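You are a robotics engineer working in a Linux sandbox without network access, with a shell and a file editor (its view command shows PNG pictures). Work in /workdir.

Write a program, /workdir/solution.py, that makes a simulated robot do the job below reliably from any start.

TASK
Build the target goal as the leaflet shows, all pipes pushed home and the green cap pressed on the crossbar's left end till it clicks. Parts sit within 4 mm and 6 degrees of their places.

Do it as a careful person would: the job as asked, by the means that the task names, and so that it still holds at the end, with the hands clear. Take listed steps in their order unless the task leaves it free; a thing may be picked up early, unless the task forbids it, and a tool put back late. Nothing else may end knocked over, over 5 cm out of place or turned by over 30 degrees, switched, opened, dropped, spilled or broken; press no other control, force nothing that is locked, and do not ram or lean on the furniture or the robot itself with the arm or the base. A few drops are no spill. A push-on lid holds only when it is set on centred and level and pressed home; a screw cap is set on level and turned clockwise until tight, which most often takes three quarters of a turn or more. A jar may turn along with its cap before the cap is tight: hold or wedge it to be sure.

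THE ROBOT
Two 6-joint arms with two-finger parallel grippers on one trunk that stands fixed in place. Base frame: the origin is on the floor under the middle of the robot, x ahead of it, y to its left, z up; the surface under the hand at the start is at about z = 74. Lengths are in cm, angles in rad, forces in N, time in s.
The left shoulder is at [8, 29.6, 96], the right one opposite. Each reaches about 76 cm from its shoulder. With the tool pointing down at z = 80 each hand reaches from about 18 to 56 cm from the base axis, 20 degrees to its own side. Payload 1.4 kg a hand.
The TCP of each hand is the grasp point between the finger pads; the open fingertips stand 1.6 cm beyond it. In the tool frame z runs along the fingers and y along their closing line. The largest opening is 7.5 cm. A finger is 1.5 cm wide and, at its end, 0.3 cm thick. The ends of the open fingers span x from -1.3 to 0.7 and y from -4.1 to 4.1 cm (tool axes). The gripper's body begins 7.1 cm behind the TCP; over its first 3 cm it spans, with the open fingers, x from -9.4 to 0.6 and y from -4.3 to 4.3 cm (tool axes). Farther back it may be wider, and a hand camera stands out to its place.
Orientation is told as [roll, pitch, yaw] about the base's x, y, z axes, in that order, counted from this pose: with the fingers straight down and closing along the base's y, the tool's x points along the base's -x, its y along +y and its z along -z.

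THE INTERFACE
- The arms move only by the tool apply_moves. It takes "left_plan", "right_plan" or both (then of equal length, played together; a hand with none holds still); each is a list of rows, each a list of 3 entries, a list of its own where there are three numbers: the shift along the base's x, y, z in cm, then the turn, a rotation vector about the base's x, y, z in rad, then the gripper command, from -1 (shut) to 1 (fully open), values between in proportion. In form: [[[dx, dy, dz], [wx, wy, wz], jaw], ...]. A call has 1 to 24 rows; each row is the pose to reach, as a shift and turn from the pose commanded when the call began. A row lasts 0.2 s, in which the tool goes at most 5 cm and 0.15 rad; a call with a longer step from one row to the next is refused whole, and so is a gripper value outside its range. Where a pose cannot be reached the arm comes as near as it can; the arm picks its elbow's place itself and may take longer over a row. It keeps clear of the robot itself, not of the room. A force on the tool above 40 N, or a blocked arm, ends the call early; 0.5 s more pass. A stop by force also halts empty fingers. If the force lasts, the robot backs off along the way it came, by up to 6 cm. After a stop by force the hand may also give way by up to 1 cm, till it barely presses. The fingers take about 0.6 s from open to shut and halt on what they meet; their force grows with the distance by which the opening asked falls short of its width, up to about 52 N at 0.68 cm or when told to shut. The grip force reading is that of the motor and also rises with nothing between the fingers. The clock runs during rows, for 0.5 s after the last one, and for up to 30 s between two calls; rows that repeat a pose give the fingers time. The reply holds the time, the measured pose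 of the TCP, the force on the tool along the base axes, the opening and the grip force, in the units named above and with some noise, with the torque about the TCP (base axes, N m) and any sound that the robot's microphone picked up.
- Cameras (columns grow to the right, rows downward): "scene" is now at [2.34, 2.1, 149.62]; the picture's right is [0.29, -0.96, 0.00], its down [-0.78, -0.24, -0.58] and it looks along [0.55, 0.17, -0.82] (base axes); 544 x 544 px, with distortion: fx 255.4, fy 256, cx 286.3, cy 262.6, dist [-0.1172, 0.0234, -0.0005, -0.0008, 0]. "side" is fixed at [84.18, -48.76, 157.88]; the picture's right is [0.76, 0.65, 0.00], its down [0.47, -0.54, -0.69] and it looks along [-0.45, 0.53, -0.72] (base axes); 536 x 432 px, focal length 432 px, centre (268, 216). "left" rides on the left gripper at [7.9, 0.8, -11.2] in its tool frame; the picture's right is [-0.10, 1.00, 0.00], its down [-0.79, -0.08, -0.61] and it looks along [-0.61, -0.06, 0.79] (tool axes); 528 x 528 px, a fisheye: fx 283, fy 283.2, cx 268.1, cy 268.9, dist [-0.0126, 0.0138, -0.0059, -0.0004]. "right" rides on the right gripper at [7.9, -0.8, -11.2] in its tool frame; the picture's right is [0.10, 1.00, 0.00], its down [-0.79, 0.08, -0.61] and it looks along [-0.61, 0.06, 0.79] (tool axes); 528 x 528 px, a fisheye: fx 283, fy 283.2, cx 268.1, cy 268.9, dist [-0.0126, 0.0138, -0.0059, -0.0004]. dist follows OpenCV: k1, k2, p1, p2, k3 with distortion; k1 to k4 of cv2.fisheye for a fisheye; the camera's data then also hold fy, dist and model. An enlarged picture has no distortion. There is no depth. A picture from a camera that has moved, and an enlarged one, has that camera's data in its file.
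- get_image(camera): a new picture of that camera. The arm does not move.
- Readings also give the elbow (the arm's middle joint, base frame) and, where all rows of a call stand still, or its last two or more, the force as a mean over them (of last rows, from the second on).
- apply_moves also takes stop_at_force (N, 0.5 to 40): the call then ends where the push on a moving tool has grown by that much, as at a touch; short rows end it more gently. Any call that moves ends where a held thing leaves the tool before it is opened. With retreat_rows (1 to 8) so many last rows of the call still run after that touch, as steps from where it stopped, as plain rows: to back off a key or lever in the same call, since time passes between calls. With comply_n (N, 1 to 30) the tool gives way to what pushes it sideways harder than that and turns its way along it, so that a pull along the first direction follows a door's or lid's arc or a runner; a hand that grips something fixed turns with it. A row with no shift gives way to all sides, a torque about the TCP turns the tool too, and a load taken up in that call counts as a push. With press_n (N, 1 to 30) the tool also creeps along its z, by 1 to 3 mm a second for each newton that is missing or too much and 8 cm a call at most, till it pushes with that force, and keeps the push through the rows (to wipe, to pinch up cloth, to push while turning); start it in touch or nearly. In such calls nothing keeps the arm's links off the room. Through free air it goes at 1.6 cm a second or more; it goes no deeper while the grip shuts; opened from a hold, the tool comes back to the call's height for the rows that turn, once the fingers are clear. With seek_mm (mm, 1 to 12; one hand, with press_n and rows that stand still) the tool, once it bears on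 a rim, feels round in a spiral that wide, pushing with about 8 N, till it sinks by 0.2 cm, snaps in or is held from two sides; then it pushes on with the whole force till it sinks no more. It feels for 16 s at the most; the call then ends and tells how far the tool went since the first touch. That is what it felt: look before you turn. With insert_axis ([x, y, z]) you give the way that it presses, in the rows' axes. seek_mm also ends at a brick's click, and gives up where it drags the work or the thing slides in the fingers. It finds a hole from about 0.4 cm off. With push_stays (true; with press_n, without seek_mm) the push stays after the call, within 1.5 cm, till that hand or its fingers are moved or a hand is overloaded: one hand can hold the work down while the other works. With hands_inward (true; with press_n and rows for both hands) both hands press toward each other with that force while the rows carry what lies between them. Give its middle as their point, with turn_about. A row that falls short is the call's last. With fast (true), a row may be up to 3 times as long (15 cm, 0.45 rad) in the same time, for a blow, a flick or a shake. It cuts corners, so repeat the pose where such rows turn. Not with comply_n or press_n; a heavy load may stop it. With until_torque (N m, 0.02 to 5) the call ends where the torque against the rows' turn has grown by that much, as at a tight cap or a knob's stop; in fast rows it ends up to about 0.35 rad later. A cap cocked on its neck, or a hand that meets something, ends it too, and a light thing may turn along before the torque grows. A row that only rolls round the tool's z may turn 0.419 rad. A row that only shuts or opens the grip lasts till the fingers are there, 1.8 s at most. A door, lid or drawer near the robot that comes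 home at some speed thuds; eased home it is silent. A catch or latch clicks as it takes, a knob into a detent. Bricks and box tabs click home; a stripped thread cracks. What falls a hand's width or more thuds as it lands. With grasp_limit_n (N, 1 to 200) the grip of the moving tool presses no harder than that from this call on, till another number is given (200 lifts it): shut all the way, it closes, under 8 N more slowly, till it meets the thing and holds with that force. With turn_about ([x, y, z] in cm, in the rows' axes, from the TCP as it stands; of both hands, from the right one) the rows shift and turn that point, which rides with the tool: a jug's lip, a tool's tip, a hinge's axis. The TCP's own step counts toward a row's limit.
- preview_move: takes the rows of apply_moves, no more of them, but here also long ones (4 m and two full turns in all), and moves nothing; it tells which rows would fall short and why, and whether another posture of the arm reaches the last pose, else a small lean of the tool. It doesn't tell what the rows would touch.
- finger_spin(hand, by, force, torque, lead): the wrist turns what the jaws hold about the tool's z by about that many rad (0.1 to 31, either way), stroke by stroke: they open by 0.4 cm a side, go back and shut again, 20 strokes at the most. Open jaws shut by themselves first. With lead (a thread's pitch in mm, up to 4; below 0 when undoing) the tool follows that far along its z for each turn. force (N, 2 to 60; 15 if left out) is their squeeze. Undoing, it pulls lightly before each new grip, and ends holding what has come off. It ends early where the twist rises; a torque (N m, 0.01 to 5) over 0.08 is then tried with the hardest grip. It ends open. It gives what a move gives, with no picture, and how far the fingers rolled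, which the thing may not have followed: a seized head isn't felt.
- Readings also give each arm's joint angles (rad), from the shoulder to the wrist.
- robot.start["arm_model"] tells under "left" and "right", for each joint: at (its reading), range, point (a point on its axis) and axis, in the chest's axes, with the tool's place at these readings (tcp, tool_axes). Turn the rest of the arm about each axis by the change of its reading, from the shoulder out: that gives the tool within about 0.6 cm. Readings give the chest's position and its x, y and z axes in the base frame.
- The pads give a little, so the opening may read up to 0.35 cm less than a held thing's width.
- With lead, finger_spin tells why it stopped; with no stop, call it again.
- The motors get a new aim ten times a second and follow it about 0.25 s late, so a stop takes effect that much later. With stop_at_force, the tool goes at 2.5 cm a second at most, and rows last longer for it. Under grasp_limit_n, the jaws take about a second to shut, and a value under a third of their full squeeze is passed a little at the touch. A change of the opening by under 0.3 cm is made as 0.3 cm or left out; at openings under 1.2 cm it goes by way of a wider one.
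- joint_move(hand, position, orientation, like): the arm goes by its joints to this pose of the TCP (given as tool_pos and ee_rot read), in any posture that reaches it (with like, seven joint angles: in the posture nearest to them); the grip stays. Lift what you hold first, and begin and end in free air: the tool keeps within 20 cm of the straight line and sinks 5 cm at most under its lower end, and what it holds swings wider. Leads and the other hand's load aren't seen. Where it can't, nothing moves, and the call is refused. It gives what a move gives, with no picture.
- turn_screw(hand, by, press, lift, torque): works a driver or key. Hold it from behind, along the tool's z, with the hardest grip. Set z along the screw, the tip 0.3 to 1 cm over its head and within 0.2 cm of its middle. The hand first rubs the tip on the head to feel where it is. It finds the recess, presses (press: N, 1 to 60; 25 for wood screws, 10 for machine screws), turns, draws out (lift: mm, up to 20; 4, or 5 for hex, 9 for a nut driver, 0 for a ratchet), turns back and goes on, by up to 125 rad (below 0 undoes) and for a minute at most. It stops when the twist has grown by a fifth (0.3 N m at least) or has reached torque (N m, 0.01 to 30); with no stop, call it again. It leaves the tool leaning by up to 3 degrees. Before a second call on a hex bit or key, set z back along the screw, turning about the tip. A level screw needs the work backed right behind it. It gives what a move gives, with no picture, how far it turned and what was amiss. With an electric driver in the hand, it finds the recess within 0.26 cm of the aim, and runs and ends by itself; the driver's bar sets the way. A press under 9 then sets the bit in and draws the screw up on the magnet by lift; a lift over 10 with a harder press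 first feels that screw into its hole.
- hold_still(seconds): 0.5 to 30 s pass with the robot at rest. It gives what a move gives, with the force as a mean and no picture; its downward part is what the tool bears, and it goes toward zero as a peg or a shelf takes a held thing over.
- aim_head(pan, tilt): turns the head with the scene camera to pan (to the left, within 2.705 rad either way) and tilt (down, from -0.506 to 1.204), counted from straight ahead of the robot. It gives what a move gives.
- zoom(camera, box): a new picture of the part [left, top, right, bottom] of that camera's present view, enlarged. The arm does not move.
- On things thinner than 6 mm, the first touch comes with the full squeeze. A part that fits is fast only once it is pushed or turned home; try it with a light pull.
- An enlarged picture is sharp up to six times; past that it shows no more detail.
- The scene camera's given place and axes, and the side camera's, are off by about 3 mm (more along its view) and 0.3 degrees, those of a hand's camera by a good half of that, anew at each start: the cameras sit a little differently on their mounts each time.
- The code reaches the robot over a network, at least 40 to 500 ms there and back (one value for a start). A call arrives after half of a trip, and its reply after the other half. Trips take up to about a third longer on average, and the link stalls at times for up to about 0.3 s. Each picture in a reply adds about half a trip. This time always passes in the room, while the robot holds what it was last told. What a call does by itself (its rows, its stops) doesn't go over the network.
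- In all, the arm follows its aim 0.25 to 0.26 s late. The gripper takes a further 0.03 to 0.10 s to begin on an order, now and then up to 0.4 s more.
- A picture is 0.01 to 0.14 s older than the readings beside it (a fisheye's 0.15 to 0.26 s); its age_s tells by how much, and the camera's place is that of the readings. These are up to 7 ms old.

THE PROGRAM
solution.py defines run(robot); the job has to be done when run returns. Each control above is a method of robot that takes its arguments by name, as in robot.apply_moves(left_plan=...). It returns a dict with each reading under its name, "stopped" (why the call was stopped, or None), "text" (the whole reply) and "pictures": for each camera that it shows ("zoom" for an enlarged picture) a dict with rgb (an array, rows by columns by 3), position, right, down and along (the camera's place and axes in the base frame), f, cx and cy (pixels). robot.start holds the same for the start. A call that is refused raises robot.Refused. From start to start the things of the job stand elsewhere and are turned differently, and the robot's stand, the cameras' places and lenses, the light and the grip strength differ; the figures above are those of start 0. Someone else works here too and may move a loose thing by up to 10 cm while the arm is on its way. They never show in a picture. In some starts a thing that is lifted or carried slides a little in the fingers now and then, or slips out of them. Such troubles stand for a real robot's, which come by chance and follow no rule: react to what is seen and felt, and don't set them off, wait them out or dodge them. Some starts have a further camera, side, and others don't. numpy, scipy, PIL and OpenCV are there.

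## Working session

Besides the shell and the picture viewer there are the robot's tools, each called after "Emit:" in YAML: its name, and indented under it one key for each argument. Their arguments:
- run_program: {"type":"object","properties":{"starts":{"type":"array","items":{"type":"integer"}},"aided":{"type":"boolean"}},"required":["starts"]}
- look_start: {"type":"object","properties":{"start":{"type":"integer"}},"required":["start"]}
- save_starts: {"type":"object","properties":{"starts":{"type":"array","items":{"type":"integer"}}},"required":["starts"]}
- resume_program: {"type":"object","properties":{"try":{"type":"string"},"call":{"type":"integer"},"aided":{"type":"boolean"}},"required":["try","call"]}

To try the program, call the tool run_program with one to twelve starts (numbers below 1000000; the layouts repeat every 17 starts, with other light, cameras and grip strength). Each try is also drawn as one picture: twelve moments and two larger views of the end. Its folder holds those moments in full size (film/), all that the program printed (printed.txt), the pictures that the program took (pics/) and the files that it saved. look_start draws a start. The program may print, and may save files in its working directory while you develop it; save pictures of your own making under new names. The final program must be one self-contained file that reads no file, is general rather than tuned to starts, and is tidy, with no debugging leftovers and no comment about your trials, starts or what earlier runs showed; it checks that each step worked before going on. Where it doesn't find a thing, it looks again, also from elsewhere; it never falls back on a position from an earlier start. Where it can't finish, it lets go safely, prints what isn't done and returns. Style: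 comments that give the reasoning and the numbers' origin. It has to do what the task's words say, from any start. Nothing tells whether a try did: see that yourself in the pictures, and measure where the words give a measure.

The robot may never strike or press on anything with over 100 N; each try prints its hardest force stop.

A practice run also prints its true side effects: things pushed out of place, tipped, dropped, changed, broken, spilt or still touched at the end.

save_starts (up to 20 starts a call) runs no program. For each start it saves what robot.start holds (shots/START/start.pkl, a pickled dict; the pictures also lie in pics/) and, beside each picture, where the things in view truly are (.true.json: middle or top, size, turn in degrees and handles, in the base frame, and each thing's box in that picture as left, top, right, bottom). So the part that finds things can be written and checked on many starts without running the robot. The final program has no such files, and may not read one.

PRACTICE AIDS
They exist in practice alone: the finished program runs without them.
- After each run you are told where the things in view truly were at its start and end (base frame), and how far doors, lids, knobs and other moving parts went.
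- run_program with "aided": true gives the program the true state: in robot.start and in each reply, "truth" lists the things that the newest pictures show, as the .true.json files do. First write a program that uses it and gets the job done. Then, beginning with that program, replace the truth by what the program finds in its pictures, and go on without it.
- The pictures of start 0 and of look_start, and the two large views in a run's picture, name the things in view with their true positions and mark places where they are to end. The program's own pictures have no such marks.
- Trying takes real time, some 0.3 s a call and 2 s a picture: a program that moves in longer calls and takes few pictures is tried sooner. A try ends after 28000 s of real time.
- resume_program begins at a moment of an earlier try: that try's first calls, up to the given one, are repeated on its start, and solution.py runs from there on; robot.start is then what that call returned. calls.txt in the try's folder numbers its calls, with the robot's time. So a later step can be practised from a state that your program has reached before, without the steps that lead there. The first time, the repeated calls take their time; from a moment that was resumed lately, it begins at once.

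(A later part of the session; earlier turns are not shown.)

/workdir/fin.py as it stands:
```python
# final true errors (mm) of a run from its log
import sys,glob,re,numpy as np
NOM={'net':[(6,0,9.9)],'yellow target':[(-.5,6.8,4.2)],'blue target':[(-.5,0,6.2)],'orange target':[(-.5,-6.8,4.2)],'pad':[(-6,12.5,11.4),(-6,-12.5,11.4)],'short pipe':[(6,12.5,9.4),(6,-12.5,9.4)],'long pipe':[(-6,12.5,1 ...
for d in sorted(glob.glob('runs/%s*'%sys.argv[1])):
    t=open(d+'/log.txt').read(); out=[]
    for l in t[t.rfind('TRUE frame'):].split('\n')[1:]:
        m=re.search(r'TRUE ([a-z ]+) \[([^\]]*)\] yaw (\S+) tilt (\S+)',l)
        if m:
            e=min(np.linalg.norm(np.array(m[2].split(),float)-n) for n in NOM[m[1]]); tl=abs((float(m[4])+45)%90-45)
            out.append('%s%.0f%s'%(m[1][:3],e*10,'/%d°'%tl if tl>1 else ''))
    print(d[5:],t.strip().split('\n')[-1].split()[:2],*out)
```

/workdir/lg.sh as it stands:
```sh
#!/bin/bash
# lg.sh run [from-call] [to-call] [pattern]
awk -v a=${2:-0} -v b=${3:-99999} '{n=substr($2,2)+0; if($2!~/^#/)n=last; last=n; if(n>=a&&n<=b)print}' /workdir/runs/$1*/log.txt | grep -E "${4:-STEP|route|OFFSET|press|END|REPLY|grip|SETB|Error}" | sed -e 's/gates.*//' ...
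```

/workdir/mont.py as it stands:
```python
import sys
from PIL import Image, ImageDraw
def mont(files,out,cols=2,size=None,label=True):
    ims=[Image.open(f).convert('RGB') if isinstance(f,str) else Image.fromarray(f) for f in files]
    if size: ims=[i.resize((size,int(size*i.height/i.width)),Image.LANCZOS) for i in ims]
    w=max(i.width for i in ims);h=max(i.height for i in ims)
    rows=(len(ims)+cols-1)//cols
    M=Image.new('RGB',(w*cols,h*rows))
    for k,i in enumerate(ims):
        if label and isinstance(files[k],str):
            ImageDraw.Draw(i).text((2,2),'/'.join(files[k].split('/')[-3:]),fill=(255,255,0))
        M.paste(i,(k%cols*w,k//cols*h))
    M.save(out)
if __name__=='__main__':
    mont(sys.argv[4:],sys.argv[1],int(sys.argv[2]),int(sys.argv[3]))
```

Emit:
run_program:
  starts: [67,53,57,59]
  aided: true

```text
start 67: the program ran to its end; ended at 1569 s after 920 calls; force stops 0; side effects: goal bar is still touched; picture: runs/024_start67/film.png
truly, at the start (base frame, cm): goal frame middle [54.8, -5.1, 76.9], turned -89.0 degrees; long pipe middle [41.3, 22.6, 76.9], turned -90.0 degrees; short pipe middle [59.8, 22.6, 76.9], turned -90.0 degrees; post pad middle [36.9, 33.7, 80.1], turned 73.0 degrees; tee fitting middle [36.8, -28.0, 77.3], turned -90.0 degrees; slip cap middle [53.3, -33.9, 75.7], turned -104.0 degrees; long pipe middle [41.3, 17.1, 76.9], turned -90.0 degrees; short pipe middle [59.8, 17.1, 76.9], turned -90.0 degrees; post pad middle [51.8, 41.7, 79.5], turned -112.0 degrees; tee fitting middle [44.3, -28.0, 77.3], turned -90.0 degrees; slip cap middle [57.3, -28.0, 75.7], turned -90.0 degrees; net panel middle [49.2, -50.3, 78.0], turned 176.0 degrees; yellow target middle [49.8, -36.5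, 78.4], turned -90.0 degrees; blue target middle [59.8, -36.5, 80.4], turned -90.0 degrees; orange target middle [39.8, -36.5, 78.4], turned -90.0 degrees; crossbar middle [49.8, 28.1, 76.9], turned -90.0 degrees
truly, at the end (base frame, cm): goal frame middle [54.3, -4.8, 76.9], turned -92.0 degrees; long pipe middle [47.9, -17.2, 85.4], turned 77.0 degrees; short pipe middle [59.8, -17.5, 83.4], turned -127.0 degrees; post pad middle [48.5, 7.9, 85.4], turned -22.0 degrees; tee fitting middle [47.8, -17.2, 94.2], turned -92.0 degrees; slip cap middle [59.7, -17.5, 89.2], turned -87.0 degrees; long pipe middle [48.6, 7.9, 85.4], turned 139.0 degrees; short pipe middle [60.6, 7.5, 83.4], turned 2.0 degrees; post pad middle [47.9, -17.1, 85.4], turned -179.0 degrees; tee fitting middle [48.6, 7.9, 94.2], turned -91.0 degrees; slip cap middle [60.5, 7.5, 89.2], turned -68.0 degrees; net panel middle [60.1, -5.0, 83.9], turned -92.0 degrees; yellow target middle [54.0, 1.9, 78.2], turned -92.0 degrees; blue target middle [53.8, -4.8, 80.2], turned -92.0 degrees; orange target middle [53.4, -11.6, 78.3], turned -92.0 degrees; crossbar middle [42.7, -37.8, 95.9], turned -168.0 degrees
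Giving up: a straight move is out of reach
Giving up: a straight move is out of reach
missing ['crossbar', 'green cap'] setbacks [592, 875, 888, 909, 911, 912, 913, 914, 915, 916, 917, 918, 919]

start 53: the program ran to its end; ended at 1621 s after 846 calls; force stops 0; side effects: goal bar on the floor; picture: runs/024_start53/film.png
truly, at the start (base frame, cm): goal frame middle [38.0, -0.7, 76.9], turned -99.0 degrees; long pipe middle [30.8, 27.0, 76.9], turned -92.0 degrees; short pipe middle [49.3, 26.4, 76.9], turned -92.0 degrees; post pad middle [34.5, 38.7, 80.1], turned 68.0 degrees; tee fitting middle [26.8, -23.0, 77.3], turned -90.0 degrees; slip cap middle [41.3, -23.0, 75.7], turned -90.0 degrees; long pipe middle [30.6, 21.5, 76.9], turned -92.0 degrees; short pipe middle [49.1, 20.9, 76.9], turned -92.0 degrees; post pad middle [49.6, 47.0, 79.5], turned -164.0 degrees; tee fitting middle [34.3, -23.0, 77.3], turned -90.0 degrees; slip cap middle [46.2, -25.4, 75.7], turned -54.0 degrees; net panel middle [40.7, -45.5, 78.0], turned -3.0 degrees; yellow target middle [39.8, -31.5, 78.4], turned -90.0 degrees; blue target middle [49.8, -31.5, 80.4], turned -90.0 degrees; orange target middle [29.8, -31.5, 78.4], turned -90.0 degrees; crossbar middle [39.4, 32.2, 76.9], turned -92.0 degrees
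truly, at the end (base frame, cm): goal frame middle [38.0, -0.7, 76.9], turned -99.0 degrees; long pipe middle [30.1, -12.0, 85.4], turned 166.0 degrees; short pipe middle [41.9, -14.0, 83.4], turned -29.0 degrees; post pad middle [34.2, 12.5, 85.4], turned 95.0 degrees; tee fitting middle [30.1, -12.0, 94.2], turned -99.0 degrees; slip cap middle [46.0, 10.7, 89.2], turned -92.0 degrees; long pipe middle [34.1, 12.6, 85.4], turned -73.0 degrees; short pipe middle [46.0, 10.7, 83.4], turned 147.0 degrees; post pad middle [30.1, -12.1, 85.4], turned 132.0 degrees; tee fitting middle [34.1, 12.6, 94.2], turned -99.0 degrees; slip cap middle [42.0, -14.0, 89.2], turned 22.0 degrees; net panel middle [43.9, -1.7, 83.9], turned 81.0 degrees; yellow target middle [38.6, 6.1, 78.2], turned -99.0 degrees; blue target middle [37.5, -0.6, 80.2], turned -99.0 degrees; orange target middle [36.4, -7.4, 78.2], turned 81.0 degrees; crossbar middle [3.0, -46.8, 1.3], turned 173.0 degrees
Giving up: the fingers missed the crossbar
missing ['crossbar', 'green cap'] setbacks [736, 776, 814, 825, 833, 841]

start 57: the program ran to its end; ended at 1896 s after 1044 calls; force stops 0; side effects: none; picture: runs/024_start57/film.png
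truly, at the start (base frame, cm): goal frame middle [46.9, -5.8, 76.9], turned -92.0 degrees; long pipe middle [29.9, 22.2, 76.9], turned -90.0 degrees; short pipe middle [48.4, 22.4, 76.9], turned -90.0 degrees; post pad middle [41.5, 41.3, 79.5], turned 1.0 degrees; tee fitting middle [26.8, -28.0, 77.3], turned -90.0 degrees; slip cap middle [41.3, -28.0, 75.7], turned -90.0 degrees; long pipe middle [29.9, 16.7, 76.9], turned -90.0 degrees; short pipe middle [48.4, 16.9, 76.9], turned -90.0 degrees; post pad middle [40.3, 33.1, 80.1], turned 1.0 degrees; tee fitting middle [34.3, -28.0, 77.3], turned -90.0 degrees; slip cap middle [45.6, -34.4, 75.7], turned 127.0 degrees; net panel middle [39.8, -43.5, 78.6], turned 0.0 degrees; yellow target middle [39.8, -36.5, 78.4], turned -90.0 degrees; blue target middle [49.8, -36.5, 80.4], turned -90.0 degrees; orange target middle [29.8, -36.5, 78.4], turned -90.0 degrees; crossbar middle [38.3, 27.8, 76.9], turned -90.0 degrees
truly, at the end (base frame, cm): goal frame middle [46.9, -5.8, 76.9], turned -92.0 degrees; long pipe middle [40.5, -18.1, 85.4], turned -89.0 degrees; short pipe middle [52.5, -18.5, 83.4], turned -164.0 degrees; post pad middle [40.5, -18.1, 85.4], turned -91.0 degrees; tee fitting middle [40.5, -18.1, 94.2], turned 88.0 degrees; slip cap middle [53.4, 6.5, 89.2], turned -31.0 degrees; long pipe middle [41.4, 6.9, 85.4], turned -166.0 degrees; short pipe middle [53.4, 6.5, 83.4], turned 138.0 degrees; post pad middle [41.4, 6.9, 85.4], turned -84.0 degrees; tee fitting middle [41.3, 6.9, 94.2], turned -92.0 degrees; slip cap middle [52.5, -18.6, 89.2], turned 140.0 degrees; net panel middle [52.9, -6.0, 83.9], turned 88.0 degrees; yellow target middle [46.6, 1.0, 78.2], turned -92.0 degrees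; blue target middle [46.4, -5.8, 80.2], turned -92.0 degrees; orange target middle [46.2, -12.6, 78.2], turned 88.0 degrees; crossbar middle [40.9, -5.8, 95.4], turned -2.0 degrees
missing [] setbacks []

start 59: the program ran to its end; ended at 2088 s after 1022 calls; force stops 0; side effects: none; picture: runs/024_start59/film.png
truly, at the start (base frame, cm): goal frame middle [44.8, -5.4, 76.9], turned -95.0 degrees; long pipe middle [36.1, 21.1, 76.9], turned -90.0 degrees; short pipe middle [54.6, 21.2, 76.9], turned -90.0 degrees; post pad middle [46.1, 42.3, 79.5], turned -55.0 degrees; tee fitting middle [31.8, -28.0, 77.3], turned -90.0 degrees; slip cap middle [50.0, -33.0, 75.7], turned 169.0 degrees; long pipe middle [36.1, 15.6, 76.9], turned -90.0 degrees; short pipe middle [54.6, 15.7, 76.9], turned -90.0 degrees; post pad middle [38.5, 40.8, 79.5], turned -112.0 degrees; tee fitting middle [39.3, -28.0, 77.3], turned -90.0 degrees; slip cap middle [52.3, -28.0, 75.7], turned -90.0 degrees; net panel middle [44.8, -43.5, 78.6], turned 0.0 degrees; yellow target middle [44.8, -36.5, 78.4], turned -90.0 degrees; blue target middle [54.8, -36.5, 80.4], turned -90.0 degrees; orange target middle [34.8, -36.5, 78.4], turned -90.0 degrees; crossbar middle [44.6, 26.6, 76.9], turned -90.0 degrees
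truly, at the end (base frame, cm): goal frame middle [44.8, -5.4, 76.9], turned -95.0 degrees; long pipe middle [37.7, -17.4, 85.4], turned 57.0 degrees; short pipe middle [49.6, -18.4, 83.4], turned -172.0 degrees; post pad middle [37.7, -17.3, 85.4], turned -154.0 degrees; tee fitting middle [37.6, -17.4, 94.2], turned -96.0 degrees; slip cap middle [49.7, -18.4, 89.2], turned -105.0 degrees; long pipe middle [39.9, 7.6, 85.4], turned -15.0 degrees; short pipe middle [51.9, 6.5, 83.4], turned 135.0 degrees; post pad middle [39.8, 7.5, 85.4], turned -160.0 degrees; tee fitting middle [39.9, 7.6, 94.2], turned -95.0 degrees; slip cap middle [51.9, 6.5, 89.2], turned -71.0 degrees; net panel middle [50.7, -5.9, 83.9], turned 85.0 degrees; yellow target middle [44.8, 1.4, 78.2], turned -96.0 degrees; blue target middle [44.2, -5.4, 80.2], turned -95.0 degrees; orange target middle [43.6, -12.2, 78.2], turned -95.0 degrees; crossbar middle [38.7, -5.1, 95.3], turned -5.0 degrees
missing [] setbacks [828]
```

```bash
cd /workdir; python3 - 024 < fin.py; for r in runs/024*; do echo $r; grep -E "SETB|LOST|REPLY" $r/log.txt | cut -c1-200; done
```

```text
024_start53 ['2557', '#846'] net1 yel0 blu0 ora1 pad2 pad0 sho1 sho1 lon1 lon1 tee1 tee1 bla0 bla1
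024_start57 ['3086', '#1044'] net0 yel0 blu0 ora0 pad1 pad0 sho1 sho0 cro2 lon0 lon1 tee0 tee0/2° bla1 bla1
024_start59 ['3967', '#1022'] net1 yel1 blu1 ora1 pad1 pad0 sho0 sho1 cro3 lon0 lon1 tee2 tee0 bla0 bla0
024_start67 ['2435', '#920'] net2 yel1 blu0 ora2/4° pad0 pad2 sho1 sho1 lon1 lon1 tee1 tee1 bla2 bla2
runs/024_start53
2198 #735   REPLY ['the right upper arm leant on something, up to 5 N'] None
2202 #736   REPLY ['the right upper arm leant on something, up to 6 N', 'heard: thud', 'stopped in row 12 (right hand): the held thing left the tool; the commanded pose is now the measured one'] stopp
2202 #736 SETBACK stopped in row 12 (right hand): the held thing left the tool; the commanded pose is now the measured one
2203 #737   REPLY ['heard: thud'] None
2204 #738   REPLY ['heard: thud'] None
2204 #738 LOST crossbar [ 23.39 -32.03  98.02]
2352 #776 SETBACK the fingers missed the crossbar
2357 #780 LOST crossbar [ 21.25 -23.64  79.17]
2506 #814 SETBACK the fingers missed the crossbar
2522 #825 SETBACK the fingers missed the crossbar
2535 #833 SETBACK the fingers missed the crossbar
2548 #841 SETBACK the fingers missed the crossbar
runs/024_start57
2577 #894   REPLY ['heard: snap'] None
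runs/024_start59
2991 #828 LOST green cap [30.27 -5.46 75.17]
2991 #828 SETBACK the green cap is not where it was
3230 #872   REPLY ['heard: snap'] None
runs/024_start67
1535 #592 SETBACK the long pipe does not go in
2341 #875 SETBACK the crossbar cannot be made out at its place
2369 #888 SETBACK the crossbar cannot be made out at its place
2420 #909   REPLY ['right hand out of reach, approached as far as the arm can: row 6 (row 6: joint 6 at its end (1 is at the shoulder); short by 0.4 cm and 0.017 rad)'] None
2420 #909 SETBACK the arm fell short
2422 #911 SETBACK a straight move is out of reach
2423 #912 SETBACK a straight move is out of reach
2425 #913 SETBACK a straight move is out of reach
2426 #914 SETBACK a straight move is out of reach
2428 #915 SETBACK a straight move is out of reach
2429 #916 SETBACK a straight move is out of reach
2431 #917 SETBACK a straight move is out of reach
2432 #918 SETBACK a straight move is out of reach
2434 #919 SETBACK a straight move is out of reach
```

```bash
cd /workdir && W=210 ./lg.sh 024_start53 690 850 "STEP|route|OFFSET|press|END|REPLY|grip|SETB|LOST|search|move"
```

```text
#690 press 12 F [-0.4 0. 8.4] [-0.1 -0.11 1.67] [-0.56 0.37 0.01] 2.85
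#691 press 16 F [1.6 0.8 9.7] [-0.55 -0.47 0.75] [-1.58 1.55 0.06] 2.85
#692 press 16 F [ 0.8 0.5 11. ] [-0.47 -0.41 0.07] [-1.48 1.43 0.08] 2.85
#693 press 16 F [ 0.4 0. 15.2] [-0.17 -0.17 -0.14] [-0.92 0.73 0.1 ] 2.85
#694 press 20 F [-0. -0.3 19.8] [-0.3 -0.25 -0.25] [-0.99 0.81 0.13] 2.85
#695 press 24 F [ 0.4 0. 22.7] [-0.53 -0.45 -0.69] [-1.46 1.39 0.14] 2.85
#696 press 6.0 F [ 0. -0.7 10.9] [-0.14 -0.08 -0.1 ] [-0.35 0.25 0.13] 2.85
#697 press 0 F [-0.8 -0.6 4.4] [-0.12 -0.01 -0.02] [-0.12 0.14 0.18] 2.85
#700 grip right (4.65,) 4.64 0.1
#701 move right 4 [ 29.65 -14.46 98.51] err [ 0.02 0.14 -0.14] dq [ -76 -56 -106 198 -26 -80] e [ 3 -3 11 -16 -2 8] F [-2. -0. -1.]
#703 END [-0.09 -0.03 -0.03] [-0.71 0.1 0.29]
#704 STEP 14 crossbar
#705 route crossbar [39.71 31.74 76.64] pick left at[-0. 0. 26.2] z[-1. 0. -0.] x[-0. 0. 1.] w2.1 1.3s
#707 move right 17 [ 23.42 -33.06 131.36] err [-0.27 -0.01 -0.22] dq [-591 -433 -785 217 468 900] e [29 -4 -1 13 36 7] F [-1. 0. -0.]
#710 move left 41 [30.23 32.16 81.16] err [ 0.02 0.06 -0.02] dq [-1110 549 -238 776 -509 -1549] e [ 2 3 -3 2 7 3] F [ 0. 0. -0.]
#712 move left 5 [29.96 32.05 76.65] err [-0.23 -0.1 -0.03] dq [ -4 123 55 -183 -7 -5] e [ 4 1 2 5 0 -2] F [-0. -0. -1.]
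#714 move left 1 [30.23 32.15 76.73] err [ 0.04 -0.01 0.04] dq [-5 0 -4 -3 0 5] e [ 1 0 -2 3 1 2] F [ 1. -1. -1.]
#716 grip left (0, 200) 2.03 54.1
#717 move left 6 [30.17 32.17 81.06] err [-0.08 0.01 -0.17] dq [ 0 -128 -51 179 0 0] e [ 0 4 3 -5 0 0] F [ 0. 0. -1.]
#718 route crossbar [39.63 31.82 80.86] pass at[-0.7 0. 32.4] z[ 1. 0. -0.] x[-0. 0. -1.] w2.8 0.3s
#720 move left 29 [28.03 -3.65 90. ] err [-0.08 0.22 -0.34] dq [ 763 119 -419 -64 -669 414] e [ 1 6 -2 14 12 2] F [ 0. -0. -1.]
#722 move right 30 [21.44 -2.31 93.8 ] err [ 0.26 -0.1 -0.18] dq [ 1434 538 925 -442 146 -1449] e [-13 4 1 -2 -9 -6] F [1. 0. 0.]
#724 move right 5 [22.18 -1.22 89.38] err [-0.11 0.06 -0.18] dq [ -4 101 88 -197 16 -33] e [ 2 9 -5 5 -4 3] F [-0. 1. 0.]
#726 move right 1 [22.34 -1.18 89.4 ] err [-0.06 0.16 -0.15] dq [ -8 -11 6 -4 3 -2] e [ 4 10 -4 -1 1 -1] F [-0. 1. 1.]
#728 grip right (0, 200) 2.73 54.0
#729 grip left (3.83,) 3.82 0.1
#730 move left 3 [29.04 -0.96 93.31] err [ 0.14 -0.15 -0.02] dq [-71 -70 -46 168 -21 -86] e [ 0 4 -3 -8 -3 0] F [0. 0. 0.]
#733 move left 24 [ 22.35 32.86 131.43] err [-0.34 0.11 -0.11] dq [-775 -992 -505 439 673 -225] e [ 5 -9 5 5 14 -6] F [-1. -0. 0.]
#733 route crossbar [36.48 -7.83 91.34] fit 0.2s
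#735 REPLY ['the right upper arm leant on something, up to 5 N'] None
#736 REPLY ['the right upper arm leant on something, up to 6 N', 'heard: thud', 'stopped in row 12 (right hand): the held thing left the tool; the commanded pose is now the measured one'] stopped in row 12 (rig
#736 SETBACK stopped in row 12 (right hand): the held thing left the tool; the commanded pose is now the measured one
#737 REPLY ['heard: thud'] None
#738 REPLY ['heard: thud'] None
#738 grip right (0, 200) 0.0 36.9
#738 LOST crossbar [ 23.39 -32.03 98.02]
#739 grip right (1.8,) 1.79 0.1
#740 move right 3 [ 24.53 -47.58 104.11] err [ 0.11 -0.22 0.07] dq [ -28 -7 -169 180 -5 -28] e [-1 2 -4 -6 0 -2] F [1. 1. 1.]
#743 move right 17 [ 23.48 -32.87 132.25] err [-0.27 0.17 0.67] dq [ 785 -515 -474 -170 166 -472] e [ 10 -7 -9 -12 4 1] F [-1. -0. 0.]
#746 search crossbar False [ 23.39 -32.03 98.02] z [ 0.15 -0.99 0.07] [0.21 0.15 0.14 0. 0.13 0.14 0.16 0.16 0.12 0. 0. 0. 0.17 0. 0.14 0.17 0.13] 14s
#746 search crossbar False [ 23.39 -32.03 98.02] z [ 0.15 -0.99 0.07] [0.14 0.13 0.23 0.12 0.14 0.14 0.17 0.25 0.13 0. 0. 0. 0. 0. 0.16 0.13 0. ] 15s
#748 move right 19 [ 33.9 -23.21 91.67] err [-0.21 -0.16 -0.09] dq [ 199 360 1193 -583 -607 -1528] e [-4 -2 2 9 2 4] F [ 1. -1. 1.]
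#750 search crossbar False [ 23.39 -32.03 98.02] z [ 0.15 -0.99 0.07] [0.22 0.29 0. 0. 0. 0. 0. 0. 0. 0. ] 2s
#750 search crossbar False [ 23.39 -32.03 98.02] z [ 0.15 -0.99 0.07] [0.18 0. 0. 0. 0. 0.26 0. 0. 0. 0. ] 2s
#752 move right 32 [ 24. -60.05 91.4 ] err [0.15 0.04 0.09] dq [-1286 323 -293 130 -65 -296] e [ 1 0 -2 2 -7 -6] F [ 0. -0. 0.]
#754 search crossbar False [ 23.39 -32.03 98.02] z [ 0.15 -0.99 0.07] [0.22 0.29 0.3 0.26 0.29 0.26 0. 0. 0.19 0.26] 4s
#754 search crossbar False [ 23.39 -32.03 98.02] z [ 0.15 -0.99 0.07] [0.26 0.22 0.21 0.27 0.28 0.27 0. 0. 0.26 0.26] 4s
#756 move right 34 [39.8 -9.43 95.92] err [ 0.05 -0.02 0.08] dq [1517 84 -154 -133 -257 455] e [-2 2 -5 5 -4 1] F [ 1. -0. -0.]
#758 search crossbar False [ 23.39 -32.03 98.02] z [ 0.15 -0.99 0.07] [0. 0. 0. 0. 0.32 0.23 0. 0. 0. 0. ] 3s
#758 search crossbar False [ 23.39 -32.03 98.02] z [ 0.15 -0.99 0.07] [0. 0.29 0.29 0. 0.33 0.21 0. 0. 0. 0.36] 3s
#759 move right 15 [ 59.13 -22.97 92.01] err [0.04 0.06 0.2 ] dq [-256 559 -738 229 319 -192] e [ 0 -2 -2 0 -3 0] F [-1. -0. -0.]
#761 search crossbar False [ 23.39 -32.03 98.02] z [ 0.15 -0.99 0.07] [0. 0. 0.15 0. 0.26 0. 0. 0. 0. 0. ] 3s
#761 search crossbar False [ 23.39 -32.03 98.02] z [ 0.15 -0.99 0.07] [0. 0. 0. 0. 0.23 0. 0. 0. 0. 0. ] 3s
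#763 move right 23 [ 23.69 -33.32 131.36] err [-0.06 -0.28 -0.21] dq [ -180 -1317 9 352 618 1562] e [ 3 -3 7 2 20 -3] F [ 0. -0. -1.]
#764 move left 20 [33.78 28.05 91.83] err [-0.35 0.16 -0.25] dq [ -113 402 1206 -656 -870 -1443] e [ -8 -14 21 -9 2 -1] F [ 0. -0. 1.]
#766 search crossbar True [ 22.05 -20.93 78.85] z [-0.08 -0.99 -0.15] [0.42 0.54 0.5 0.43 0. 0.42 0. 0. 0.56 0.37 0.6 ] 4s
#766 route crossbar [ 22.05 -20.93 78.85] pick right at[-0. 0. 23.2] z[-1. 0. -0.] x[-0. 0. 1.] w2.1 0.4s
#767 move left 20 [ 22.27 32.82 131.42] err [-0.43 0.08 -0.13] dq [ 115 -380 -1231 660 849 1449] e [ 10 -11 4 8 19 -5] F [ 0. -0. 0.]
#769 move right 21 [ 22.65 -28.14 82.25] err [-0.02 -0.06 0.06] dq [ 338 675 1241 -348 -228 -1361] e [-3 -1 -2 4 0 1] F [-0. 0. 1.]
#771 move right 1 [ 21.78 -29.01 82.15] err [-0.05 0.06 0.01] dq [-32 -33 41 2 14 -38] e [ 2 1 -1 2 -2 4] F [-1. 1. -0.]
#772 move right 5 [ 20.5 -28.38 77.9 ] err [-0.17 -0.02 0.05] dq [ 44 121 111 -243 -9 42] e [-2 4 -4 12 -3 -3] F [ 1. -0. -0.]
#774 move right 2 [ 20.66 -30.02 78.15] err [-0.07 0. 0.02] dq [-77 -16 3 18 28 -79] e [0 0 0 3 0 3] F [1. 0. 1.]
#776 grip right (0, 200) 0.0 42.0
#776 SETBACK the fingers missed the crossbar
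#777 grip right (1.8,) 1.79 0.0
#778 move right 4 [ 22.02 -30.66 82.44] err [ 0.25 0.03 -0.02] dq [ -41 -117 -114 239 10 -41] e [-2 -2 -1 -9 -2 -1] F [-1. 0. 0.]
#780 LOST crossbar [ 21.25 -23.64 79.17]
#782 move right 21 [ 23.55 -33.18 131.51] err [-0.2 -0.11 -0.06] dq [ -231 -631 -1279 320 173 1474] e [ 3 -2 -3 8 10 -7] F [ 0. -1. 2.]
#785 search crossbar False [ 21.25 -23.64 79.17] z [-0.08 -0.99 -0.15] [0.2 0.15 0.13 0.14 0.14 0.14 0.19 0.23 0. 0. 0. 0. 0.17 0. 0.16 0.15 0.15] 15s
#785 search crossbar False [ 21.25 -23.64 79.17] z [-0.08 -0.99 -0.15] [0.2 0.12 0.15 0. 0.14 0.19 0.15 0.24 0. 0. 0. 0. 0.17 0. 0.16 0. 0.24] 15s
#786 move right 20 [ 30.73 -37.61 91.29] err [-0.01 -0.03 -0.03] dq [ -369 229 1282 -538 -625 -1581] e [ 0 6 -5 6 2 0] F [ 0. 1. -0.]
#788 search crossbar False [ 21.25 -23.64 79.17] z [-0.08 -0.99 -0.15] [0.15 0.16 0. 0. 0.29 0. 0. 0. 0. 0.32] 4s
#788 search crossbar False [ 21.25 -23.64 79.17] z [-0.08 -0.99 -0.15] [0.15 0.33 0. 0.15 0. 0. 0. 0. 0. 0. ] 3s
#789 move right 8 [ 22.46 -26.15 91.46] err [-0.02 -0.01 -0.03] dq [ 198 -65 32 463 -214 -83] e [-3 -4 4 0 -1 -9] F [-0. -0. 1.]
#791 search crossbar False [ 21.25 -23.64 79.17] z [-0.08 -0.99 -0.15] [0. 0.44 0. 0. 0.39 0. 0. 0. 0.46 0. ] 4s
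#791 search crossbar False [64.42 53.65 76.42] z [-0.45 -0.89 0. ] [0.49 0.46 0. 0.51 0. 0.45 0. 0. 0. 0. 0. ] 4s
#792 move right 18 [ 20.92 -58.02 91.3 ] err [0.03 0.06 0.06] dq [-938 296 -196 -567 237 136] e [ 1 -5 4 -2 0 1] F [-0. 1. -0.]
#794 search crossbar False [64.41 53.65 76.42] z [-0.45 -0.89 0. ] [0. 0.35 0. 0. 0.27 0.3 0. 0. 0. 0. ] 4s
#794 search crossbar False [64.41 53.65 76.42] z [-0.45 -0.89 0. ] [0. 0.34 0. 0. 0.26 0.29 0. 0. 0.31 0. ] 4s
#796 move right 25 [ 23.6 -32.95 131.62] err [-0.14 0.13 0.04] dq [ 1107 -456 -1118 631 591 1543] e [17 -4 0 1 11 -6] F [-0. 0. -1.]
#798 move left 22 [41.39 7.15 95.73] err [-0.2 0.41 -0.12] dq [ 437 1086 288 -127 -1011 -1771] e [ -7 -26 44 -35 1 13] F [ 0. 1. -0.]
#800 search crossbar False [64.41 53.65 76.42] z [-0.45 -0.89 0. ] [0. 0. 0. 0.22 0.25 0.32 0. 0.35 0. 0.22] 2s
#800 search crossbar True [32.02 0.6 91.85] z [-0.04 -1. -0.01] [0. 0.23 0. 0.33 0.29 0.34 0. 0.34 0.24 0. 0.3 ] 2s
#800 route crossbar [32.02 0.6 91.85] pick right at[ 0.1 0. 23.2] z[-1. 0. 0.3] x[0.3 0. 1. ] w2.1 0.6s
#802 move left 22 [ 22.23 32.76 131.35] err [-0.47 0.03 -0.2 ] dq [ -444 -1049 -335 154 991 1763] e [ 34 -12 6 10 43 0] F [-0. -1. -1.]
#804 move right 30 [28.67 -4.71 94.71] err [-0.01 -0.07 -0.18] dq [1359 1034 460 -94 792 -179] e [ -6 6 -7 9 -13 7] F [ 0. -1. 0.]
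#806 move right 5 [31.64 -5.94 91.92] err [-0.04 -0.04 0.1 ] dq [ -80 5 121 -230 16 -137] e [-1 -6 1 2 -4 0] F [-0. -0. -0.]
#808 move right 2 [33.61 -5.61 92.55] err [ 0.15 0.04 -0.11] dq [ -52 148 -243 226 14 134] e [ -1 3 2 -10 3 -10] F [-0. 0. 1.]
#810 move right 1 [34.24 -5.93 92.81] err [-0.03 -0.14 0.03] dq [-18 -13 4 -20 -4 -29] e [-1 -2 4 2 1 1] F [ 0. -1. 0.]
#812 move right 1 [34.65 -6.24 92.66] err [-0.04 0.02 -0.12] dq [-14 -20 29 -46 -3 -32] e [ 2 8 -4 6 3 4] F [-0. 1. 0.]
#814 grip right (0, 200) 0.0 41.2
#814 SETBACK the fingers missed the crossbar
#815 grip right (1.8,) 1.79 0.1
#816 move right 3 [31.9 -4.36 95.77] err [ 0.07 0.13 -0.02] dq [ 82 4 -130 213 -6 119] e [ 0 -3 1 -10 -2 -3] F [ 0. 0. -1.]
#817 route crossbar [35.97 0.03 92.67] pick right at[ 0.1 0. 26.2] z[-1. 0. 0.3] x[0.3 0. 1. ] w2.1 0.7s
#818 move right 6 [31.56 -7.72 95.95] err [ 0.06 -0.06 0.17] dq [ -29 -132 196 -97 1 -46] e [-1 0 -4 6 5 -1] F [-0. 0. -0.]
#820 move right 1 [31.34 -6.82 96.24] err [ 0.12 0.03 -0.06] dq [ 16 54 -88 92 -2 54] e [-2 1 1 -7 0 -7] F [-1. -0. 0.]
#821 move right 5 [33.86 -8.73 93.15] err [-0.14 -0.07 -0.12] dq [ -84 -3 128 -211 7 -119] e [3 3 3 4 2 4] F [ 0. -0. -0.]
#823 move right 1 [34.28 -8.63 93.11] err [0.09 0.07 0.02] dq [ -7 -8 11 -30 -5 -19] e [ 0 8 -10 7 3 -1] F [0. 2. 0.]
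#825 grip right (0, 200) 0.0 41.6
#825 SETBACK the fingers missed the crossbar
#826 grip right (1.8,) 1.79 0.0
#827 move right 4 [31.52 -6.85 96.09] err [ 0.08 0.02 -0.02] dq [ 87 2 -128 218 -7 126] e [-2 0 -1 -3 0 1] F [ 1. 0. -1.]
#828 route crossbar [36.15 0.63 92.79] pick right at[-0. 0. 23.2] z[-1. 0. -0.] x[-0. 0. 1.] w2.1 0.7s
#829 move right 10 [31.84 -5.19 95.92] err [-0.01 -0.05 -0.14] dq [ 14 -211 248 -395 -65 -242] e [ 0 7 -1 3 8 18] F [-0. 0. -0.]
#831 move right 5 [34.9 -5.87 92.99] err [-0.1 -0.1 0.1] dq [ -86 47 71 -202 -31 -130] e [ 1 -2 -1 10 2 3] F [ 1. -0. -1.]
#833 grip right (0, 200) 0.0 42.0
#833 SETBACK the fingers missed the crossbar
#834 grip right (1.8,) 1.79 0.0
#835 move right 4 [31.96 -5.25 96.13] err [ 0.16 -0.02 0. ] dq [ 85 -52 -72 198 23 111] e [ -3 0 2 -6 1 -12] F [-0. -1. -0.]
#836 route crossbar [36.17 0.62 92.78] pick right at[-0. 0. 26.2] z[-1. 0. -0.] x[-0. 0. 1.] w2.1 0.8s
#837 move right 5 [31.35 -7.96 96.12] err [0.03 0.15 0.01] dq [ -22 -112 139 -50 -8 -24] e [ 1 6 -8 3 0 1] F [ 0. 0. -0.]
#839 move right 5 [34.39 -8.61 93.02] err [0.01 0.03 0.02] dq [ -91 40 91 -228 -33 -127] e [ 1 5 -7 8 3 6] F [0. 1. 0.]
#841 grip right (0, 200) 0.0 41.7
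#841 SETBACK the fingers missed the crossbar
#842 grip right (1.8,) 1.79 0.0
#843 move right 4 [31.31 -7.88 96.21] err [0.06 0.14 0.03] dq [ 91 -61 -69 207 28 116] e [ 0 1 -3 -4 0 1] F [2. 1. 0.]
#845 move right 33 [ 23.67 -33.1 131.77] err [-0.04 -0.02 0.19] dq [-1257 -755 -733 422 -740 410] e [-5 -4 1 -8 -3 2] F [-2. 0. -0.]
```

```bash
cd /workdir && grep -n "STEP 14" runs/024_start67/log.txt; W=230 ./lg.sh 024_start67 835 912 "." | cut -c1-230
```

```text
1264:2282 #848 STEP 14 crossbar
#835 press 16 F [ 0.9 0.5 10.7] [-0.41 -0.11 0.92] [-0.28 1.42 -0. ] 4.35
#836 press 16 F [ 1. 0.5 11.1] [-0.38 -0.1 0.12] [-0.29 1.43 -0. ] 4.35
#837 press 16 F [ 0.3 -0.1 15.8] [-0.19 -0.06 -0.24] [-0.19 0.93 -0.04] 4.35
#838 press 20 F [ 0.4 0.5 20.5] [-0.53 -0.17 -0.46] [-0.19 0.93 -0. ] 4.35
#839 press 24 F [-0.8 0.1 23.7] [-0.62 -0.17 -0.68] [-0.25 1.3 0.03] 4.35
#840 press 6.0 F [-0.8 0.2 10.9] [-0.15 -0.05 -0.15] [ 0.1 -0.02 -0.11] 4.35
#841 press 0 F [-1.6 -0.6 0.9] [-0.04 -0.08 0.02] [ 0.11 -0.32 -0.2 ] 4.35
#843 view r486 n1 leafle:82/50 frame:92/84 net:94/50 blueta:81/51 orange:90/71 pad:91/50 greenc:97/91
#843 view l861 n2 pad:89/50
#843 view r486 l861 n2 tee:74/26
#844 grip right (6.1499999999999995,) 6.14 0.1
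#845 move right 3 [ 45.75 -16.93 98.85] err [ 0.24 -0.09 0.23] dq [ 20 -90 -35 128 10 18] e [-3 -3 -2 -8 0 -5] F [-1. 0. -1.]
#847 view r631 n1 leafle:100/50 frame:93/82 net:95/50 blueta:87/50 orange:90/68 pad:93/50 greenc:98/92
#847 view l858 n1 pad:92/50
#847 view r631 l858 n2 tee:81/66
#847 END [-0.07 -0.03 -0.03] [ 0.2 -0.11 -0.4 ]
#848 TRUE frame [54.3 -4.8 76.9] -92.0 0 believed [54.13 -4.46 73.79]
#848 TRUE net [5.8 0. 9.9] yaw 0.0 tilt 0.0 [ 5.9 13.9] believed [ 5.88 -0.01 9.86] [-0.01 -0.06 -0.11]
#848 TRUE yellow target [-0.53 6.69 4.2 ] yaw 0.0 tilt 0.0 [0.4 8.1] believed [-0.38 6.75 4.12] [ 0.03 -0.35 -0.07]
#848 TRUE blue target [-0.5 -0.02 6.2 ] yaw 0.0 tilt 0.0 [ 0.4 12.1] believed [-0.41 -0.02 6.15] [-0.07 0.03 -0.07]
#848 TRUE orange target [-0.66 -6.83 4.3 ] yaw 0.0 tilt 4.0 [0.4 8.1] believed [-0.58 -6.79 4.11] [ 0.06 -3.74 -0.26]
#848 TRUE pad [ -5.97 -12.52 11.4 ] yaw -87.0 tilt 0.0 [ 5.9 16.9] believed [ -6.02 -12.39 11.36] [ 0.05 0.32 -8.88]
#848 TRUE pad [-6.24 12.49 11.4 ] yaw 70.0 tilt 0.0 [ 5.9 16.9] believed [-6.1 12.5 11.36] [ 0.07 0.26 -10.56]
#848 TRUE short pipe [ 5.94 -12.5 9.4 ] yaw -35.0 tilt 1.0 [ 2.9 15.9] believed [ 5.98 -12.53 9.35] [ 0.32 -0.45 3.89]
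#848 TRUE short pipe [ 5.87 12.51 9.4 ] yaw 94.0 tilt 180.0 [ 2.9 15.9] believed [ 5.99 12.49 9.34] [0.49 0.16 0.37]
#848 TRUE long pipe [ -5.96 -12.62 11.4 ] yaw 169.0 tilt 180.0 [ 2.9 19.9] believed [ -5.99 -12.46 11.4 ] [ 0.02 0.31 -0.37]
#848 TRUE long pipe [-6.14 12.49 11.4 ] yaw 231.0 tilt 180.0 [ 2.9 19.9] believed [-6.09 12.5 11.39] [ 0.06 -0.42 1.92]
#848 TRUE tee [ -6.06 -12.62 20.2 ] yaw 0.0 tilt 1.0 [17.5 22.9] believed [ -6.02 -12.51 20.03] [ 0.2 -0.11 -0.4 ]
#848 TRUE tee [-6.14 12.49 20.2 ] yaw 1.0 tilt 0.0 [17.5 22.9] believed [-6.02 12.59 20.03] [-0.54 -0.04 0.53]
#848 TRUE black cap [ 5.77 12.51 15.2 ] yaw 24.0 tilt 0.0 [14.1 16.3] believed [ 5.93 12.52 15.05] [-0.13 -0.96 -1.84]
#848 TRUE black cap [ 5.84 -12.5 15.2 ] yaw 5.0 tilt 1.0 [14.1 16.3] believed [ 5.83 -12.53 15.01] [ 0.01 -0.85 -5.23]
#848 CHECKPOINT 14
#848 STEP 14 crossbar
#849 view s604 n2 leafle:98/50 frame:68/57 net:72/44 yellow:85/68 blueta:67/50 orange:83/39 pad:87/37 pad:90/39 crossb:89/35 tee:67/36 tee:81/50 greenc:95/51
#849 route crossbar [49.53 28.76 76.65] pick right at[ 0.6 0. 32.9] z[-1. 0. -0.3] x[-0.3 0. 1. ] w2.8 0.6s
#851 move left 23 [ 23.76 32.64 131.79] err [-0.04 -0.19 -0.01] dq [-766 -990 -385 958 594 381] e [-13 1 -4 5 -28 -11] F [ 0. 1. -1.]
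#853 move right 26 [31.68 25.41 80.2 ] err [-0.44 0.23 0. ] dq [ 661 703 -149 -859 -336 847] e [ 9 0 -4 6 5 4] F [-0. -1. 1.]
#854 view r526 n3 crossb:56/5
#855 move right 1 [32.06 24.97 80.14] err [-0.16 -0.17 -0.76] dq [-13 -14 -1 12 -6 -4] e [ 1 13 -3 6 1 -4] F [ 0. 0. -1.]
#856 move right 5 [33.8 28.59 79.25] err [0.41 0.39 1.45] dq [ 12 183 -258 58 8 13] e [ -4 -18 -4 -6 -6 3] F [0. 1. 2.]
#857 view r458 n3 crossb:38/12
#858 move right 2 [33.8 28.65 79.25] err [0.44 0.43 1.43] dq [ 5 18 5 6 7 -2] e [ -4 -18 -1 -15 -5 1] F [ 0. -1. 3.]
#859 view r458 n3 crossb:62/13
#860 move right 4 [35.04 31.24 77.9 ] err [0.21 0.07 0.12] dq [ 10 210 -395 226 16 38] e [-1 0 0 -9 4 1] F [-0. -0. 1.]
#861 view r480 n3 crossb:59/8
#862 grip right (0, 200) 2.75 55.2
#863 move right 6 [34.52 30.39 81.22] err [-0.43 -0.74 -1.03] dq [ -1 -79 -21 100 0 0] e [ 0 -6 28 19 -1 0] F [-0. 1. -1.]
#864 view r283 n2 leafle:100/50 frame:56/48 net:76/12 pad:90/50
#864 view r283 n2 crossb:78/50
#864 route crossbar [50.76 30.43 79.6 ] fit 0.5s
#867 move right 47 [ 45.74 -55.94 94.85] err [-0.06 -0.01 -0.58] dq [-1836 -951 1564 -940 -866 -3164] e [ 0 11 4 -2 5 -8] F [-1. -0. -2.]
#868 view r283 n2 leafle:100/50 net:51/34
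#868 view r283 n2 crossb:66/50
#870 move left 27 [ 44.16 -9.85 102.33] err [0.14 0.32 0.35] dq [ 1087 940 549 -1157 645 1550] e [-1 -8 5 -4 15 1] F [-0. -1. -0.]
#871 view l283 n2 leafle:95/49 frame:60/32 net:76/26 yellow:81/52 blueta:81/69 orange:85/69 pad:83/37 pad:91/77 crossb:15/8 tee:83/68 tee:81/50 greenc:93/50
#873 view r1310 n3 net:32/41
#873 view l975 n2 net:100/50 pad:88/44 tee:78/55
#873 view r1310 l975 n3 crossb:31/50
#873 OFFSET [-0.34 -0.4 23.71] [ 0.37 0.31 -0. ] 
#875 view r1310 n3 net:48/47
#875 view l987 n2 net:100/50 pad:90/49 tee:78/42
#875 view r1310 l987 n3 crossb:25/50
#875 OFFSET [ 0.1 -0.85 23.71] [-0.5 -0.18 0. ] 
#875 SETBACK the crossbar cannot be made out at its place
#876 grip right (0, 200) 2.73 55.3
#877 view s562 n1 leafle:97/91 frame:73/47 net:71/47 pad:85/51 crossb:85/50 tee:94/52 tee:91/50 greenc:97/73 blackc:79/37
#877 route crossbar [ 46.82 -40.09 94.55] fit 0.2s
#879 move left 27 [ 23.72 32.61 131.85] err [-0.08 -0.22 0.04] dq [-1084 -935 -550 1156 -657 -1541] e [-10 4 -11 11 -24 -3] F [-0. -0. -0.]
#880 move right 3 [ 45.74 -55.8 95.33] err [-0.17 -0.32 -0.02] dq [ 17 -16 19 -40 22 41] e [ -6 -1 -2 9 5 -14] F [ 0. -0. -2.]
#881 view r283 n2 leafle:94/50 net:59/46
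#881 view r283 n2 crossb:65/50
#883 move left 30 [ 42.63 -9.8 100.85] err [-0.02 -0.03 0.37] dq [ 1143 934 856 -1725 771 1397] e [-1 -8 -5 12 -5 -4] F [0. 0. 0.]
#884 view l283 n2 leafle:96/74 frame:53/37 net:88/10 yellow:85/72 blueta:80/67 orange:79/56 pad:86/46 pad:89/53 crossb:55/8 tee:80/74 greenc:65/22 blackc:74/48
#886 view r1299 n3 net:19/5
#886 view l1023 n3 net:51/7 pad:80/50 tee:81/58 blackc:69/32
#886 view r1299 l1023 n3 crossb:28/50
#886 OFFSET [-0.17 -0.07 23.82] [-0.03 0.04 0. ] 
#888 view r1299 n3 net:21/5
#888 view l492 n2 net:84/10 pad:87/50 tee:79/68 blackc:65/25
#888 view r1299 l492 n3 crossb:39/27
#888 OFFSET [ 0.89 -0.7 23.62] [-1.01 -1.5 0. ] 
#888 SETBACK the crossbar cannot be made out at its place
#889 grip right (0, 200) 2.73 54.7
#890 view s562 n2 leafle:96/91 frame:56/21 net:66/42 yellow:96/50 pad:80/30 pad:92/44 crossb:84/50 tee:82/61 tee:75/49 greenc:97/73 blackc:90/61 blackc:79/15
#890 route crossbar [ 47.15 -39.85 94.9 ] fit 0.2s
#892 move left 30 [ 23.81 32.62 132.02] err [-0.01 -0.21 0.21] dq [-1132 -930 -839 1702 -742 -1391] e [ 25 3 -10 2 16 2] F [ 0. 0. -0.]
#893 move right 3 [ 45.88 -55.82 95.22] err [-0. -0.05 -0.17] dq [ 5 1 1 -13 -1 16] e [-1 4 -1 2 1 -3] F [ 0. 0. -2.]
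#894 view r283 n3 leafle:100/50 net:48/35
#894 view r283 n2 crossb:63/50
#896 move left 27 [ 43.1 -16.94 100.4 ] err [ 0.04 0.19 -0.13] dq [1131 1220 48 -911 393 258] e [-3 -3 6 2 -4 3] F [-0. 0. -0.]
#897 view l283 n2 leafle:100/50 frame:44/25 net:81/32 blueta:93/50 orange:83/28 pad:87/51 crossb:72/11 tee:79/65 greenc:65/37 blackc:76/42
#899 view r1298 n3 net:16/5
#899 view l770 n2 net:92/50 pad:91/50 tee:85/64 blackc:73/38
#899 view r1298 l770 n3 crossb:47/40
#899 OFFSET [-0.12 0.02 23.82] [ 0.24 0.17 -0. ] 
#900 move right 13 [ 46.06 -53.17 94.77] err [-0.16 -0.06 -0.55] dq [ 69 -72 48 51 75 0] e [-4 8 -1 14 -3 -3] F [ 0. -0. -0.]
#902 view r1304 n3 net:36/36
#902 view l843 n2 net:93/50 pad:86/50 tee:87/67 blackc:66/11
#902 view r1304 l843 n3 crossb:48/41
#902 OFFSET [-0.19 -0.32 21.08] [ 0.51 0.34 -0. ] 
#903 move right 7 [ 46.3 -52.46 95.32] err [-0.08 -0.22 -0.03] dq [ 30 -36 0 42 34 0] e [-2 -2 0 3 10 -5] F [ 0. 0. -1.]
#905 view r1292 n3 net:5/5
#905 view l843 n2 net:93/50 pad:86/50 tee:86/66 blackc:69/14
#905 view r1292 l843 n3 crossb:35/50
#905 OFFSET [ 0.33 -0.3 20.4 ] [-0.4 -0.19 0. ] 
#907 view r1292 n3 net:5/5
#907 view l843 n2 net:93/50 pad:88/50 tee:85/64 blackc:70/20
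#907 view r1292 l843 n3 crossb:51/38
#907 OFFSET [ 8.18 -1.81 20.78] [ -3.02 -13.42 0. ] 
#909 REPLY ['right hand out of reach, approached as far as the arm can: row 6 (row 6: joint 6 at its end (1 is at the shoulder); short by 0.4 cm and 0.017 rad)'] None
#909 SETBACK the arm fell short
#911 grip right (0, 200) 2.72 55.3
#911 SETBACK a straight move is out of reach
#912 grip right (0, 200) 2.72 54.7
#912 SETBACK a straight move is out of reach
```

```bash
cd /workdir && R=runs/024_start67; python3 mont.py tmp/m.png 4 400 $R/ov_0849.jpg $R/ov_0854.jpg $R/ov_0857.jpg $R/ov_0859.jpg $R/ov_0861.jpg $R/ov_0864.jpg $R/ov_0868.jpg $R/ov_0871.jpg $R/ov_0872.jpg $R/ov_0873.jpg $R/ov_0877.jpg $R/ov_0884.jpg $R/ov_0885.jpg $R/ov_0886.jpg $R/ov_0906.jpg $R/ov_0907.jpg; ls $R/pics 2>/dev/null | head -3
```

```text
000_left.json
000_left.png
000_right.json
```

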